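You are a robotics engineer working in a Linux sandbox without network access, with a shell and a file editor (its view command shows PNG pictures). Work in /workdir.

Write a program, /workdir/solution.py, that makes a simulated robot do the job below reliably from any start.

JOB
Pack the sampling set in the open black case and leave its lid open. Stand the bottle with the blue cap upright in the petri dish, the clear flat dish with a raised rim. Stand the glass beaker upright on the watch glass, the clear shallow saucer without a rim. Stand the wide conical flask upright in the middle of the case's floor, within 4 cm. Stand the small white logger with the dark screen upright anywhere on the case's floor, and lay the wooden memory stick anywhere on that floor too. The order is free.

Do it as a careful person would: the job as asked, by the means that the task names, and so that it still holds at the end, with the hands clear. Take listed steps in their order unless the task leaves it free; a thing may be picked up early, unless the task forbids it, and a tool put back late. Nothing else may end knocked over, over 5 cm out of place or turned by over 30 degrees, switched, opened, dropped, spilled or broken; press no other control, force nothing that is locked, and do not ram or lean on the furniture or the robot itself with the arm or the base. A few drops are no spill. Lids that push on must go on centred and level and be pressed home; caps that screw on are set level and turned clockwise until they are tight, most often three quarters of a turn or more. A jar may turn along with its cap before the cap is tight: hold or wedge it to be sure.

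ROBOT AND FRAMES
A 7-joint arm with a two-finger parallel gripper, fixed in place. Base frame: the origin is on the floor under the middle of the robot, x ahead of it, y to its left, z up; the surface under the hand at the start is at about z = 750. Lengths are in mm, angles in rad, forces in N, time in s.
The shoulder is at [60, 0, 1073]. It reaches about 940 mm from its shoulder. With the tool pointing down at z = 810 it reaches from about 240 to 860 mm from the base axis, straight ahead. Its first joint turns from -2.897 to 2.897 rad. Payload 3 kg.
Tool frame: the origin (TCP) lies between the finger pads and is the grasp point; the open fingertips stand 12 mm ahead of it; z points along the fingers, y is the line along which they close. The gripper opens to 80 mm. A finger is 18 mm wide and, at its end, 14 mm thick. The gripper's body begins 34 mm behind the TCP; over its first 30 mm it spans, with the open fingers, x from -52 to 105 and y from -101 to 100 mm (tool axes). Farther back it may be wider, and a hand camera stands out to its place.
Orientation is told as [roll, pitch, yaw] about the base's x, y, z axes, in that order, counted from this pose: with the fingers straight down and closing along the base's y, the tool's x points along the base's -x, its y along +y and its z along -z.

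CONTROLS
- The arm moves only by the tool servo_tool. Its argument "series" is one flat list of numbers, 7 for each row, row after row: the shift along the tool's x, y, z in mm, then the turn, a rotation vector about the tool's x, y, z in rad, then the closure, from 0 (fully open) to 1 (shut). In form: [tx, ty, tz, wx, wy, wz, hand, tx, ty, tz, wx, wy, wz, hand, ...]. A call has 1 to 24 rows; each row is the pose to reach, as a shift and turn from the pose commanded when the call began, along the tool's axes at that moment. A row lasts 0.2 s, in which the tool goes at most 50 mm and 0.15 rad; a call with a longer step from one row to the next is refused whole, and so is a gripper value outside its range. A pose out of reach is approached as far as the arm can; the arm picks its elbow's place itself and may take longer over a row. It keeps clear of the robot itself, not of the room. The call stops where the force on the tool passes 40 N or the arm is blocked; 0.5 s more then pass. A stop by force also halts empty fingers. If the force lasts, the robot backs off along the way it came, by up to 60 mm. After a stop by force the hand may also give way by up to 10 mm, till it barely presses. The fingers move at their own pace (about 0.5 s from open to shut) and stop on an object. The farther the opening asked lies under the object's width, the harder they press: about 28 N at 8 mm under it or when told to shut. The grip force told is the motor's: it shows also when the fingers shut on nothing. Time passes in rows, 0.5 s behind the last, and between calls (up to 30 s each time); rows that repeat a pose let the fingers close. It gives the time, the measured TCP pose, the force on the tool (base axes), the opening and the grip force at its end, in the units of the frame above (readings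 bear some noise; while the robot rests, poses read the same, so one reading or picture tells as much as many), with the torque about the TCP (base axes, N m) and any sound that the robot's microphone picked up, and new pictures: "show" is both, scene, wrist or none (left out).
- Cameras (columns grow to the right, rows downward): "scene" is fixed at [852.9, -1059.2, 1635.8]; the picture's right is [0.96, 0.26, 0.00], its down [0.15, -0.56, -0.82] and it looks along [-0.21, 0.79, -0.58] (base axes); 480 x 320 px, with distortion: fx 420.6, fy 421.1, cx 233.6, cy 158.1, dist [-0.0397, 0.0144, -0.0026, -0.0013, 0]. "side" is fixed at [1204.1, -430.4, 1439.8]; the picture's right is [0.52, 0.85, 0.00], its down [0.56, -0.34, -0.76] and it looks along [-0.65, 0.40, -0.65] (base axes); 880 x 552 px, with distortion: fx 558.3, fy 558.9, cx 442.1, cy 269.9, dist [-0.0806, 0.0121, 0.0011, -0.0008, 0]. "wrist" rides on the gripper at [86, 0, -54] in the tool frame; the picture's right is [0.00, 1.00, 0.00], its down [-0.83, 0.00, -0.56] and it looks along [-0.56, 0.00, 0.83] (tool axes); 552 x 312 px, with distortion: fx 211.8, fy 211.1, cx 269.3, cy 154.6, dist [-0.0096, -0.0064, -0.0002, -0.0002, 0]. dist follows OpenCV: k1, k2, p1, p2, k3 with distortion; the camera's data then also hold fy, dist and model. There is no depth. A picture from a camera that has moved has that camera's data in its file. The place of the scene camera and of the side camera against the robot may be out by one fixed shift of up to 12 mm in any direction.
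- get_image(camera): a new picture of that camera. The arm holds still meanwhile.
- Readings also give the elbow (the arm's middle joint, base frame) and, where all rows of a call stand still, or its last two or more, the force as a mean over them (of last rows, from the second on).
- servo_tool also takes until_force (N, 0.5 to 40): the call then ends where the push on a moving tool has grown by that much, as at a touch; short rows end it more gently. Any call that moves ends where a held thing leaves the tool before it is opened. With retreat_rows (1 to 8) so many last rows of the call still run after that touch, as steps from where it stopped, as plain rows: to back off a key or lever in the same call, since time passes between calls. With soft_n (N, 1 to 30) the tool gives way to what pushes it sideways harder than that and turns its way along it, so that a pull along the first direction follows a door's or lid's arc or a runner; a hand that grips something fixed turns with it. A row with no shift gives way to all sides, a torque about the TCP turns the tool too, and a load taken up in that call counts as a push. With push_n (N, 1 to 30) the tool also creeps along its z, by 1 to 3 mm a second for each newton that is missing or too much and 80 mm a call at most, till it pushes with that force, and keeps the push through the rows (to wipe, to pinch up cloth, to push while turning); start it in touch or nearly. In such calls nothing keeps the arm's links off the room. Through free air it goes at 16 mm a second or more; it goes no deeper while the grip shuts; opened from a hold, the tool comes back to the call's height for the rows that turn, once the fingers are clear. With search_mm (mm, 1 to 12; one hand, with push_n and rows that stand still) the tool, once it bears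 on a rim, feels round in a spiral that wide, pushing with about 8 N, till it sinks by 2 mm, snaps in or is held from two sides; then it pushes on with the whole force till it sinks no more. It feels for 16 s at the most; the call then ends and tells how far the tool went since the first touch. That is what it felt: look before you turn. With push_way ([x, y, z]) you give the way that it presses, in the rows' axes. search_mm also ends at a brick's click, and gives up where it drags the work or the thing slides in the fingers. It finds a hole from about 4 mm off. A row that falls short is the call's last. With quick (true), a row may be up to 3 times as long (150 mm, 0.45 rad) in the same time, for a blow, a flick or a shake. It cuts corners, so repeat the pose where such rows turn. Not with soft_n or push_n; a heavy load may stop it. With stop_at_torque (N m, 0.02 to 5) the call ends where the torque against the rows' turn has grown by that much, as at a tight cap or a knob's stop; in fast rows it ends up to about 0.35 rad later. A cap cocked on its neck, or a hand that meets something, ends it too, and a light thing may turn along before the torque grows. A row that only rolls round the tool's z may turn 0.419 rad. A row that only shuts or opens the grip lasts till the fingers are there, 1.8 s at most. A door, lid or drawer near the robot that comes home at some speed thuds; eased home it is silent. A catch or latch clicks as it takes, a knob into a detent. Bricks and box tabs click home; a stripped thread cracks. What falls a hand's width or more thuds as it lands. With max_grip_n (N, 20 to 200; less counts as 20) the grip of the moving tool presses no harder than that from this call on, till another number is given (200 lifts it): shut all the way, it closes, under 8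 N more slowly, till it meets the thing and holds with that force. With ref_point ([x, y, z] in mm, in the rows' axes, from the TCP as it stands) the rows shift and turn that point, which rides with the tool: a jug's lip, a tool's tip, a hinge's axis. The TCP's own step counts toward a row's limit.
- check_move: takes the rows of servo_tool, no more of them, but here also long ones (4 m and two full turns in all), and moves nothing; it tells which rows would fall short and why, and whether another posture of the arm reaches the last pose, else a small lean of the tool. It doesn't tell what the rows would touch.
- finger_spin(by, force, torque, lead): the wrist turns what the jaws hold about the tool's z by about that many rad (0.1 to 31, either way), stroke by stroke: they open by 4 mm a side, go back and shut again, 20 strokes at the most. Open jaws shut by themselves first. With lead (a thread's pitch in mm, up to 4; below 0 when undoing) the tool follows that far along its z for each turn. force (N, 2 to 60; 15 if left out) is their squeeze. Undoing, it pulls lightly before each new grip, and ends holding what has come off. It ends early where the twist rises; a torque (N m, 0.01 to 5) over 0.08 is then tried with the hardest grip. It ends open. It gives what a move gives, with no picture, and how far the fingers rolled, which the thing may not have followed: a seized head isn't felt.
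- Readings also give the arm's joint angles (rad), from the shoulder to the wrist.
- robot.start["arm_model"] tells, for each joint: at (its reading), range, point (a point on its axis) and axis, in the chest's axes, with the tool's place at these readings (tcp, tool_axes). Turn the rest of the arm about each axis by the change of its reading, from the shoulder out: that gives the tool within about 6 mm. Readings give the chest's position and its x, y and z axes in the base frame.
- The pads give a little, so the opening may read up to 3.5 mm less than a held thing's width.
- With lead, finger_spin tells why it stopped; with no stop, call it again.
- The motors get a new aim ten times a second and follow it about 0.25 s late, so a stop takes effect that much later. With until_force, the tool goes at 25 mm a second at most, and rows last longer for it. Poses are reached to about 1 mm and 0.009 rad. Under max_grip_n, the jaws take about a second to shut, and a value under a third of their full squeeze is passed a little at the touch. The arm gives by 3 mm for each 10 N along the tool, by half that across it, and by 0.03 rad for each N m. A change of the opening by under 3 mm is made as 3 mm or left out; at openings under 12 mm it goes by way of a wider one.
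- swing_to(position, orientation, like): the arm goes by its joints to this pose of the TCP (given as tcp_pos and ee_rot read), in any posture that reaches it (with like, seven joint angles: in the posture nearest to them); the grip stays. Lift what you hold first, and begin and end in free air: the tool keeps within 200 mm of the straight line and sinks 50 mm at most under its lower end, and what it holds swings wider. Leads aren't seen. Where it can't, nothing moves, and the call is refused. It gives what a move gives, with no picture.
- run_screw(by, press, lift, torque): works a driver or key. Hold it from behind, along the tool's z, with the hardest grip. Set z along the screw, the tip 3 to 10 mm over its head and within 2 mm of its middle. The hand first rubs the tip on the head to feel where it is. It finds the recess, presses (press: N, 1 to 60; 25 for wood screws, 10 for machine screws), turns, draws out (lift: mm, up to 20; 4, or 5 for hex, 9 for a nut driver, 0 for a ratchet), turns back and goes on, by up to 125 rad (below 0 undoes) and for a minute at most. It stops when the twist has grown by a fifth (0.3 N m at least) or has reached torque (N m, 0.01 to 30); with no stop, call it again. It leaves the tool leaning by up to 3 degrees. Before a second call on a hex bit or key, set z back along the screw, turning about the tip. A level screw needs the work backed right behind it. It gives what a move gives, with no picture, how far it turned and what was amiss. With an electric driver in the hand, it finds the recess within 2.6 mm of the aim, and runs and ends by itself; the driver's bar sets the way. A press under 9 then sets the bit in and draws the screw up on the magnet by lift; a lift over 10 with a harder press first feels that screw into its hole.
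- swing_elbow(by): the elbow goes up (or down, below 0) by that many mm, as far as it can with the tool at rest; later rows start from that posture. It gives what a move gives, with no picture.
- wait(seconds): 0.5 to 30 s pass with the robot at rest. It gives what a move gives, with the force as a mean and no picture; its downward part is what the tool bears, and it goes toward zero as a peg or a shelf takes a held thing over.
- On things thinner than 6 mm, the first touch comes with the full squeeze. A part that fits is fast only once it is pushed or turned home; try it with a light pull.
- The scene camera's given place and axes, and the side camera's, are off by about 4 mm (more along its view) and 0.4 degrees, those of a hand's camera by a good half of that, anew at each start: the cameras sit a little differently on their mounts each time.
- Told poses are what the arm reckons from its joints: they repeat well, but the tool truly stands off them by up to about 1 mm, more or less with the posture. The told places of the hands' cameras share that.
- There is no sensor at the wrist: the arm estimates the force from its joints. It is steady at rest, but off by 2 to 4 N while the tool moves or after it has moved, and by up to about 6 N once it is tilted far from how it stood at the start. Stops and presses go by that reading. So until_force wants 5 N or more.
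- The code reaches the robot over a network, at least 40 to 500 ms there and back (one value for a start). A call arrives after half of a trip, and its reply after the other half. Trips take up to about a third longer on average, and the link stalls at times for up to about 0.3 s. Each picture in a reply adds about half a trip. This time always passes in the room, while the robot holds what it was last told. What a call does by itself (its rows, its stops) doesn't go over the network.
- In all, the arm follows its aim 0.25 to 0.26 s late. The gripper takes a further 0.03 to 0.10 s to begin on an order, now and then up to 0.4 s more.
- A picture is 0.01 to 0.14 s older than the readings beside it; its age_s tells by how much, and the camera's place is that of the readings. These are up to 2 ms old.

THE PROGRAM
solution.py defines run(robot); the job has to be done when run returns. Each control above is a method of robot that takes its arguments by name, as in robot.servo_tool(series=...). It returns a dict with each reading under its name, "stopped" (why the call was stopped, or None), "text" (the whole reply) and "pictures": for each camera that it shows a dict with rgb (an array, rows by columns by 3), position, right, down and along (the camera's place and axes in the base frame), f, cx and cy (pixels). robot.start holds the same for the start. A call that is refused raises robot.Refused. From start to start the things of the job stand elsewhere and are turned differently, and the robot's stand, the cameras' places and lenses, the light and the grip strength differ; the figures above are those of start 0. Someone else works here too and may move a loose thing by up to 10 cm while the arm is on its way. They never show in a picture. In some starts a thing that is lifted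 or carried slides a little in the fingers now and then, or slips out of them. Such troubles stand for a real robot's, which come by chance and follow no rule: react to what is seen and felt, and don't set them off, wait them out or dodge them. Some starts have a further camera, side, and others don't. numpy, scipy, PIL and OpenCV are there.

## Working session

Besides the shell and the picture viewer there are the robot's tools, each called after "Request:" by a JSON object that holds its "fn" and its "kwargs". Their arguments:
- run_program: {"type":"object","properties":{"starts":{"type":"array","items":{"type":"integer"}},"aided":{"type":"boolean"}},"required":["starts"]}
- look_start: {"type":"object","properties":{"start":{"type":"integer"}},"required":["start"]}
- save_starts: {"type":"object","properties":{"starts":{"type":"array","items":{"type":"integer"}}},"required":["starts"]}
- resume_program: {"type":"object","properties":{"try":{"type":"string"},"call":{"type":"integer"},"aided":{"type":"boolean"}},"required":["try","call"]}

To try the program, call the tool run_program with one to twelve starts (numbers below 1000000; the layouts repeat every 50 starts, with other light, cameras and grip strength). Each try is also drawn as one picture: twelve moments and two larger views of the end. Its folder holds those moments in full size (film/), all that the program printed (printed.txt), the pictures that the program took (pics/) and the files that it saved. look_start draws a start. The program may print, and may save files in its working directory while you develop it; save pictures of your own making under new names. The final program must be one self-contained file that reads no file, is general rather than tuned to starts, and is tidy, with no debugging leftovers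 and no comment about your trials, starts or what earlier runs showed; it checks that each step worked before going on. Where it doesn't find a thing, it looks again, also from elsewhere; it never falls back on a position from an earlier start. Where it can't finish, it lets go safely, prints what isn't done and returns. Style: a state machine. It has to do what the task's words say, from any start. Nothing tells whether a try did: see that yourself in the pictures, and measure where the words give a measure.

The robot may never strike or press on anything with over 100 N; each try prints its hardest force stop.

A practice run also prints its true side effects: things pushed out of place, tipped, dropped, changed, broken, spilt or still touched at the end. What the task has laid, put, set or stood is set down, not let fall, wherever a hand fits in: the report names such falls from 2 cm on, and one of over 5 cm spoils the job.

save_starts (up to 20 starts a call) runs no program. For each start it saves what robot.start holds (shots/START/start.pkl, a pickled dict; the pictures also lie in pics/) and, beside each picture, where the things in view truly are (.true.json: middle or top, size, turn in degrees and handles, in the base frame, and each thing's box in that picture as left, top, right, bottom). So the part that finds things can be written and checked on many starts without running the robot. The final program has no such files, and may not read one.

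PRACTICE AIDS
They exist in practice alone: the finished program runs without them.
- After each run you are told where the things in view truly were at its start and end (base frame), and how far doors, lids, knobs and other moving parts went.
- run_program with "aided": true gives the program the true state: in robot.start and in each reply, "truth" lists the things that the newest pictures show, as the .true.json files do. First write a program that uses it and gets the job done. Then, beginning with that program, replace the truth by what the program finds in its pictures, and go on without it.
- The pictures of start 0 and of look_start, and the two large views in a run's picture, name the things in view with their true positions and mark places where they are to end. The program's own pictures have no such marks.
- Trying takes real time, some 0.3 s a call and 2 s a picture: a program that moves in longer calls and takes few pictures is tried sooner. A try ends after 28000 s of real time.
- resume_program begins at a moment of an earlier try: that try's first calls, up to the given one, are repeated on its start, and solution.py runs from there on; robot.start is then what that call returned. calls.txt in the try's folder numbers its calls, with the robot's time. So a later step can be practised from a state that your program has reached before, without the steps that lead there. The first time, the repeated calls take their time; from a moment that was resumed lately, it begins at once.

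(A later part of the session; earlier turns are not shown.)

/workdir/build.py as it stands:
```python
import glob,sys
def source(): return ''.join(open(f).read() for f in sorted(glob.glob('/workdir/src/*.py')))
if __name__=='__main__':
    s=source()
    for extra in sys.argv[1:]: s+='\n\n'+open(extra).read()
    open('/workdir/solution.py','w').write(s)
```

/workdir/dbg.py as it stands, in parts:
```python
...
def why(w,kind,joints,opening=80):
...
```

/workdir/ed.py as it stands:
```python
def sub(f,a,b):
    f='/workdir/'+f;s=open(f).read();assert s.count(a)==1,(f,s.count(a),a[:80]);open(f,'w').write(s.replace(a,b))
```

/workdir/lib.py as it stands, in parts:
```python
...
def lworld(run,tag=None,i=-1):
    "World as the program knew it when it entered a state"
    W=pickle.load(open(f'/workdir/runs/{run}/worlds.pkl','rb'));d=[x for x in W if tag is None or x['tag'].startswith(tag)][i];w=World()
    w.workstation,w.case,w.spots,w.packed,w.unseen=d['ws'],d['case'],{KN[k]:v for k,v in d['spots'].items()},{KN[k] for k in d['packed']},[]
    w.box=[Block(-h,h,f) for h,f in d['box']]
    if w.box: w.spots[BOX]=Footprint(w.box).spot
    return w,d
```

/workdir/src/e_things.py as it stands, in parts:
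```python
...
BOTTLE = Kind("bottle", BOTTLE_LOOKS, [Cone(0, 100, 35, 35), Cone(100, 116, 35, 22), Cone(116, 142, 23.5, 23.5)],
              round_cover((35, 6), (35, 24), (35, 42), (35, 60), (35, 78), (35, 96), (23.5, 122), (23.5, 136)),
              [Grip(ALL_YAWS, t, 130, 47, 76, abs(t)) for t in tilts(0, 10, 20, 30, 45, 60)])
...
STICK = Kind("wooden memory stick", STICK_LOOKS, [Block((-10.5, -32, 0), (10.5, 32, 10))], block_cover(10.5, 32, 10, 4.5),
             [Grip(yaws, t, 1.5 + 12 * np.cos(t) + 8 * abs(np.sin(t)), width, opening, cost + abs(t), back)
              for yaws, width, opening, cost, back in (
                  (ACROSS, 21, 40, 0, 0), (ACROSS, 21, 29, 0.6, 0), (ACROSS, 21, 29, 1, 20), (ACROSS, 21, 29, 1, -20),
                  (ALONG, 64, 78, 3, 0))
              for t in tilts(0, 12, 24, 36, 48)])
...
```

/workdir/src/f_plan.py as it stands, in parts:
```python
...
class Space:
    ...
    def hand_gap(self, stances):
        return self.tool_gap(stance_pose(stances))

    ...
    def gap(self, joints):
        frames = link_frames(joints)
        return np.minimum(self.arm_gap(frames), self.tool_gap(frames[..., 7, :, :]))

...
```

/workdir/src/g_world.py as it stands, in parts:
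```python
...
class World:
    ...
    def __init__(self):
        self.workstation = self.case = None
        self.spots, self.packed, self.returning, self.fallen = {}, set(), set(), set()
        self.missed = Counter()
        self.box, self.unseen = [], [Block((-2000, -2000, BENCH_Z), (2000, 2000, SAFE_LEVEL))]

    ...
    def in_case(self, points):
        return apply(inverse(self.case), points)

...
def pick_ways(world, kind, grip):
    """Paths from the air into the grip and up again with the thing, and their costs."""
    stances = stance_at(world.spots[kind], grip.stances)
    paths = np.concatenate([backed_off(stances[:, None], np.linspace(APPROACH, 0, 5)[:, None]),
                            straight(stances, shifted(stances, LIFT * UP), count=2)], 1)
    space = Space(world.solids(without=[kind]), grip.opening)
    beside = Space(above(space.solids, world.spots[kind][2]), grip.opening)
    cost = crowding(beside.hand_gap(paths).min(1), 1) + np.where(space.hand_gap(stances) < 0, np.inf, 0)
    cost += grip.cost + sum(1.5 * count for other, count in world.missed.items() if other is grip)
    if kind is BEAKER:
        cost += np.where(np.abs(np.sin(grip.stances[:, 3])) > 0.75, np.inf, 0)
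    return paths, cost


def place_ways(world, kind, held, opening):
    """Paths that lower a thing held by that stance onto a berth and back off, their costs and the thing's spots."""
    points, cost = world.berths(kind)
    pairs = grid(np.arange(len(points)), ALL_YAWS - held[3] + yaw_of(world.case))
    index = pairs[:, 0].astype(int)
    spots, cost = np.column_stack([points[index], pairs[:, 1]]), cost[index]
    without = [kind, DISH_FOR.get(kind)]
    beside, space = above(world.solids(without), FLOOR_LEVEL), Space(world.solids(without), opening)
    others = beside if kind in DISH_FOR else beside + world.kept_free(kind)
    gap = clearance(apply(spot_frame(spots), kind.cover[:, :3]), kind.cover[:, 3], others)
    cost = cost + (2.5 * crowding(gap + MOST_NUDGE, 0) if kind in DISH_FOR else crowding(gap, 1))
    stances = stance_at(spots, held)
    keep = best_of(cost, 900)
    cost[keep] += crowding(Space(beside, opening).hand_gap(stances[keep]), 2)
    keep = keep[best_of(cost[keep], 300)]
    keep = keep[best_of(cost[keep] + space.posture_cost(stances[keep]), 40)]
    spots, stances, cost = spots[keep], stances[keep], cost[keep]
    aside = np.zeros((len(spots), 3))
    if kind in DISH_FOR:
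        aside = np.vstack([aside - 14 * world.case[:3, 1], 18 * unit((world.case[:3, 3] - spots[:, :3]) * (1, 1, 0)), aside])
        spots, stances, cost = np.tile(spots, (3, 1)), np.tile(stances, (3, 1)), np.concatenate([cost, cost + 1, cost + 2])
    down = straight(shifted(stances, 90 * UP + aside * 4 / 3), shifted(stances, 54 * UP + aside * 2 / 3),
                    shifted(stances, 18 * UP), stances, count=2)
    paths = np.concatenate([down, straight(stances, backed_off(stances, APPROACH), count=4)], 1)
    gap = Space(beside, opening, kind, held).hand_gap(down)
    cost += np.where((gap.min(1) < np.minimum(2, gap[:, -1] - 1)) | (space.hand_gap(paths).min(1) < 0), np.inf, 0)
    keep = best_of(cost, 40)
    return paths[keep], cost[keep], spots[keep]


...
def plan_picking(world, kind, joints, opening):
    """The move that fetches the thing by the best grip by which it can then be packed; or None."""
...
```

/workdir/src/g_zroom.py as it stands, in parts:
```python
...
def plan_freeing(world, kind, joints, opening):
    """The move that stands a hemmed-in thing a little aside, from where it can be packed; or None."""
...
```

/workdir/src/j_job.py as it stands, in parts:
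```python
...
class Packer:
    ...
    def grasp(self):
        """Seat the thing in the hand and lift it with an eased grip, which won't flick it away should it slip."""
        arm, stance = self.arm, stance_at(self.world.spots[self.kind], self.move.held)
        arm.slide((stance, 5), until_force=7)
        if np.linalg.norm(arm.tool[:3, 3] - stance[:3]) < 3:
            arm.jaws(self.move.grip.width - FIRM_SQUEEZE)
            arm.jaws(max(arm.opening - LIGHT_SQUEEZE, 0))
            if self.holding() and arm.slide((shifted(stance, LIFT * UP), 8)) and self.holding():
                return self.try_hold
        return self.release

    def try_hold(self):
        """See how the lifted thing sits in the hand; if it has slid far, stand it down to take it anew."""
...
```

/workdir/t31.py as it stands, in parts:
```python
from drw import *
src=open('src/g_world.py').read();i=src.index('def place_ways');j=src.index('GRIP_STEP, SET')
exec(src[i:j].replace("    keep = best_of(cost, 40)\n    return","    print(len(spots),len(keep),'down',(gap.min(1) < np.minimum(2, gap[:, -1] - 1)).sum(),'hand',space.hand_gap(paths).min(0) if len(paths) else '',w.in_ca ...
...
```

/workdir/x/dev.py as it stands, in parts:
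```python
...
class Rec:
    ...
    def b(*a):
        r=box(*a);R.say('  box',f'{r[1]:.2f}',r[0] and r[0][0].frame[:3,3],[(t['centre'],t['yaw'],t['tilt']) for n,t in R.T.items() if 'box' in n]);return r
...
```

```bash
cd /workdir && cat > p1.py <<'E'
from ed import sub
sub('src/g_world.py',"        self.missed = Counter()\n        self.box, self.unseen = [], [","        self.failed_grips, self.box = [], []\n        self.unseen = [")
sub('src/g_world.py',"sum(1.5 * count for other, count in world.missed.items() if other is grip)","sum((other is grip) + (other.width == grip.width) for other in world.failed_grips)")
sub('src/j_job.py',"""                return self.try_hold
        return self.release
""","""                return self.try_hold
        self.world.failed_grips.append(self.move.grip)
        return self.release
""")
E
python p1.py; sed -n 8,18p src/g_world.py; cat > t49.py <<'E'
from lib import *
from dbg import why
for run in ('025_start256','014_start206'):
    w,d=lworld(run,'choose beaker',-1)
    t0=time.time();m=plan_picking(w,BOTTLE,d['joints'],80);print(run,m and (m.held,len(m.swings)),time.time()-t0)
    if m:
        p,c,s=place_ways(w,BOTTLE,m.held,76);print(c[:5],w.in_case(s[:3,:3]),w.in_case(p[0,:6,:3]))
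w,d=lworld('025_start256','choose',0)
m=plan_picking(w,STICK,d['joints'],80);print(m and (m.held,m.grip.width,m.grip.opening), plan_freeing(w,STICK,d['joints'],80) is not None)
E
python t49.py; cat t36.py
```

```text
class World:
    """The frames of the furniture, the spots (x, y, z, yaw) of the things, and what else is in the way."""

    def __init__(self):
        self.workstation = self.case = None
        self.spots, self.packed, self.returning, self.fallen = {}, set(), set(), set()
        self.failed_grips, self.box = [], []
        self.unseen = [Block((-2000, -2000, BENCH_Z), (2000, 2000, SAFE_LEVEL))]

    def furniture(self):
        return ([BENCH] + placed(WORKSTATION, self.workstation)
025_start256 None 1.9968867301940918
014_start206 (array([ -0.  ,   0.  , 130.  ,   2.62,  -0.52]), 3) 2.893956422805786
[8.86 9.14 9.36 9.62 9.62] [[-86.34  67.95   8.  ]
 [-86.99  66.38   8.  ]
 [-86.14  65.22   8.  ]] [[-86.34  53.95 210.  ]
 [-86.34  58.62 192.  ]
 [-86.34  63.29 174.  ]
 [-86.34  67.95 156.  ]
 [-86.34  67.95 147.  ]
 [-86.34  67.95 138.  ]]
(array([ 0.  , 20.  , 15.91,  1.57,  0.63]), 21, 29) False
"offline: plan the whole job for each layout; python t36.py first last [step]"
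from lib import *
import glob
N={'water bottle':BOTTLE,'lab beaker':BEAKER,'conical flask':FLASK,'room logger':LOGGER,'wooden memory stick':STICK,'petri dish':PETRI,'watch glass':WATCH_GLASS,'white memory stick':WHITE_STICK}
def layout(L):
    for r in sorted(os.listdir('runs'),reverse=True):
        if r[:3]>='012' and int(r.split('start')[1])%50==L and os.path.exists(f'runs/{r}/worlds.pkl'):
            try:
                w,d=lworld(r,'choose',0)
                if all(k in w.spots for k in [*PACKING_ORDER,*SEAT]): return w,d['joints'],r
            except IndexError: pass
    T=alltruth(L);w=World();w.unseen=[];w.case=truecase(L);w.workstation=truews(L)
    for n,k in N.items():
        if n in T: w.spots[k]=spot_of(tframe(T[n]))
    for k,x in((PETRI,-90),(WATCH_GLASS,90)): w.spots[k]=np.append(apply(w.case,[(x,68,4)])[0],0)
    if BEAKER in w.spots: w.spots[BEAKER][3]+=np.pi
    if w.workstation is None:
        V=sviews(L);w.workstation=find_workstation(V)[0]
    return w,np.array(start(L)['joint angles']),'truth'
def job(L):
    w,q,src=layout(L);out=f'{L} {src[:3]}';t0=time.time()
    if w.workstation is None: return out+' no ws'
    for _ in range(9):
        for k in w.unpacked():
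            if k not in w.spots: w.packed.add(k);out+=f' {k.name[:3]} unseen';continue
            m=plan_picking(w,k,q,80) or plan_freeing(w,k,q,80)
            if m: break
        else: break
        if m.shift is not None: w.spots[k][:2]=m.shift[-1][:2]-(stance_at(w.spots[k],m.held)-np.append(w.spots[k],0))[:2];out+=f' FREE {k.name[:3]}';continue
        s=stance_at(w.spots[k],m.held);sp=Space([],80);q=sp.follow(m.swings[-1],straight(backed_off(s,APPROACH),s,shifted(s,LIFT*UP))[None])[0][0]
        top=np.append(plan_hoist(w,k,m,q)[:3],s[3:]);q=sp.follow(q,straight(shifted(s,LIFT*UP),top)[None])[0][0]
        p=plan_placing(w,k,m.held,m.grip,q);out+=f' {k.name[:3]}{m.grip.width}/{np.degrees(m.held[4]):.0f}^{top[2]-s[2]:.0f}'
        if not p: out+='NOPLACE';w.packed.add(k);continue
        q=sp.follow(p[0][-1],p[1][None])[0][0];w.spots[k]=p[2];w.packed.add(k)
    return out+''.join(' FAIL '+k.name for k in w.unpacked())+f' {time.time()-t0:.0f}s'
if __name__=='__main__':
    for L in ([int(x) for x in sys.argv[1].split(',')] if len(sys.argv)==2 else range(*map(int,sys.argv[1:]))): print(job(L),flush=True)
```

```bash
cd /workdir && cat > t49.py <<'E'
from lib import *
from dbg import why
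w,d=lworld('025_start256','choose beaker',-1)
print({k.name:w.in_case([v[:3]])[0] for k,v in w.spots.items()})
why(w,BOTTLE,d['joints'])
print(w.in_case([b.frame[:3,3] for b in w.box]))
E
python t49.py
```

```text
{'bottle': array([ -23.73, -252.66,    0.  ]), 'beaker': array([89.84, 67.65, 13.  ]), 'flask': array([ 221.15, -299.37,    0.  ]), 'logger': array([ 80.63, -64.01,   4.  ]), 'wooden memory stick': array([-81.93, -31.6 ,   4.  ]), 'white memory stick': array([-509.92, -372.06,   96.  ]), 'black box': array([-194.2 ,   31.88,   24.28]), 'watch glass': array([90.62, 67.93,  4.  ]), 'petri dish': array([-89.68,  66.39,   4.  ])}
w47/76 t-60: hand 24 post 22 entries 40 | ways 0 entries 0
w47/76 t-45: hand 24 post 19 entries 40 | ways 0 entries 0
w47/76 t-30: hand 24 post 23 entries 40 | ways 0 entries 0
w47/76 t-20: hand 24 post 22 entries 40 | ways 0 entries 0
w47/76 t-10: hand 24 post 22 entries 40 | ways 0 entries 0
w47/76 t0: hand 24 post 22 entries 40 | ways 0 entries 0
w47/76 t10: hand 24 post 23 entries 40 | ways 0 entries 0
w47/76 t20: hand 24 post 24 entries 40 | ways 0 entries 0
w47/76 t30: hand 24 post 24 entries 40 | ways 0 entries 0
w47/76 t45: hand 24 post 23 entries 40 | ways 0 entries 0
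w47/76 t60: hand 24 post 23 entries 40 | ways 0 entries 0
[[-196.76   43.6    67.56]
 [-193.82   29.8    66.15]]
```

```bash
cd /workdir && sed -i 's/np.minimum(2, gap\[:, -1\] - 1)/np.minimum(2, gap[:, -1] - 3)/' src/g_world.py && cat > t49.py <<'E'
from lib import *
for run in ('025_start256','014_start206'):
    w,d=lworld(run,'choose beaker',-1)
    t0=time.time();m=plan_picking(w,BOTTLE,d['joints'],80);print(run,m and (m.held,len(m.swings)),time.time()-t0)
    if m:
        p,c,s=place_ways(w,BOTTLE,m.held,76);print(c[:5],w.in_case(s[:3,:3]),w.in_case(p[0,:6,:3]))
E
python t49.py
```

```text
025_start256 (array([ -0.  ,   0.  , 130.  ,   2.62,  -0.35]), 3) 2.8109652996063232
[6.85 6.92 7.38 7.85 7.92] [[-86.03  68.03   8.  ]
 [-85.83  65.3    8.  ]
 [-86.03  68.03   8.  ]] [[-86.03  54.03 210.  ]
 [-86.03  58.7  192.  ]
 [-86.03  63.36 174.  ]
 [-86.03  68.03 156.  ]
 [-86.03  68.03 147.  ]
 [-86.03  68.03 138.  ]]
014_start206 (array([ -0.  ,   0.  , 130.  ,   2.62,  -0.52]), 3) 2.6813747882843018
[8.86 9.14 9.36 9.62 9.62] [[-86.34  67.95   8.  ]
 [-86.99  66.38   8.  ]
 [-86.14  65.22   8.  ]] [[-86.34  53.95 210.  ]
 [-86.34  58.62 192.  ]
 [-86.34  63.29 174.  ]
 [-86.34  67.95 156.  ]
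 [-86.34  67.95 147.  ]
 [-86.34  67.95 138.  ]]
```

```bash
cd /workdir && cat > p1.py <<'E'
from ed import sub
sub('src/g_world.py',"""    cost += np.where((gap.min(1) < np.minimum(2, gap[:, -1] - 3)) | (space.hand_gap(paths).min(1) < 0), np.inf, 0)
""","""    blocked = (gap.min(1) < np.minimum(2, gap[:, -1] - 3)) | (space.hand_gap(paths).min(1) < 0)
    cost += np.where(blocked, np.inf, 0.4 * np.maximum(-gap, 0).sum(1))
""")
E
python p1.py; python t49.py; (python t36.py 0 12 2 > /tmp/a.txt & python t36.py 1 12 2 > /tmp/b.txt; wait; cat /tmp/a.txt /tmp/b.txt)
```

```text
025_start256 (array([ -0.  ,   0.  , 130.  ,   2.62,  -0.35]), 3) 2.8565351963043213
[13.31 13.64 14.14 14.48 14.62] [[-86.03  68.03   8.  ]
 [-85.83  65.3    8.  ]
 [-86.03  68.03   8.  ]] [[-71.91  56.86 210.  ]
 [-76.62  60.59 192.  ]
 [-81.33  64.31 174.  ]
 [-86.03  68.03 156.  ]
 [-86.03  68.03 147.  ]
 [-86.03  68.03 138.  ]]
014_start206 (array([  0.  ,  -0.  , 130.  ,   5.5 ,  -0.17]), 2) 2.6382343769073486
[15.09 15.54 15.65 15.84 15.95] [[-84.39  68.47   8.  ]
 [-84.39  68.47   8.  ]
 [-84.03  65.62   8.  ]] [[-70.41  57.13 210.  ]
 [-75.07  60.91 192.  ]
 [-79.73  64.69 174.  ]
 [-84.39  68.47 156.  ]
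 [-84.39  68.47 147.  ]
 [-84.39  68.47 138.  ]]
0 024 woo21/0^79 log28/30^79 bea69/-22^175 bot47/-20^175 fla35/0^175 11s
2 024 woo21/-12^79 log68/52^79 bea69/38^175 bot47/60^85 fla35/30^175 12s
4 025 woo21/0^79 log28/-15^47 bea69/-15^175 bot47/-20^175 fla35/0^175 11s
6 025 woo21/36^79 log28/30^79 bea69/-15^175 bot47/-20^175 fla35/-15^175 12s
8 025 woo21/-12^79 log68/-30^79 bea69/-15^175 bot47/-20^175 fla35/15^175 12s
10 025 woo21/0^79 log28/0^79 bea69/-15^175 bot47/-20^175 fla35/0^175 11s
1 025 woo21/-12^79 log28/-30^79 bea69/38^175 FREE bot bot47/45^115 fla35/30^175 18s
3 025 woo21/0^79 log28/15^79 bea69/-22^175 bot47/-20^175 fla35/0^175 10s
5 023 woo21/-24^79 log28/-30^79 bea69/38^175 bot47/-20^175 fla35/15^175 12s
7 tru woo21/0^79 log68/15^57 bea69/-15^175 bot47/-20^175 fla35/30^175 11s
9 025 woo21/0^79 log68/-42^79 bea69/-15^175 bot47/-20^175 fla35/0^175 12s
11 025 woo21/-12^79 log28/15^79 bea69/-30^175 bot47/45^175 fla35/15^175 12s
```

```bash
cd /workdir && python build.py x/dev.py
```

```text
(no output)
```

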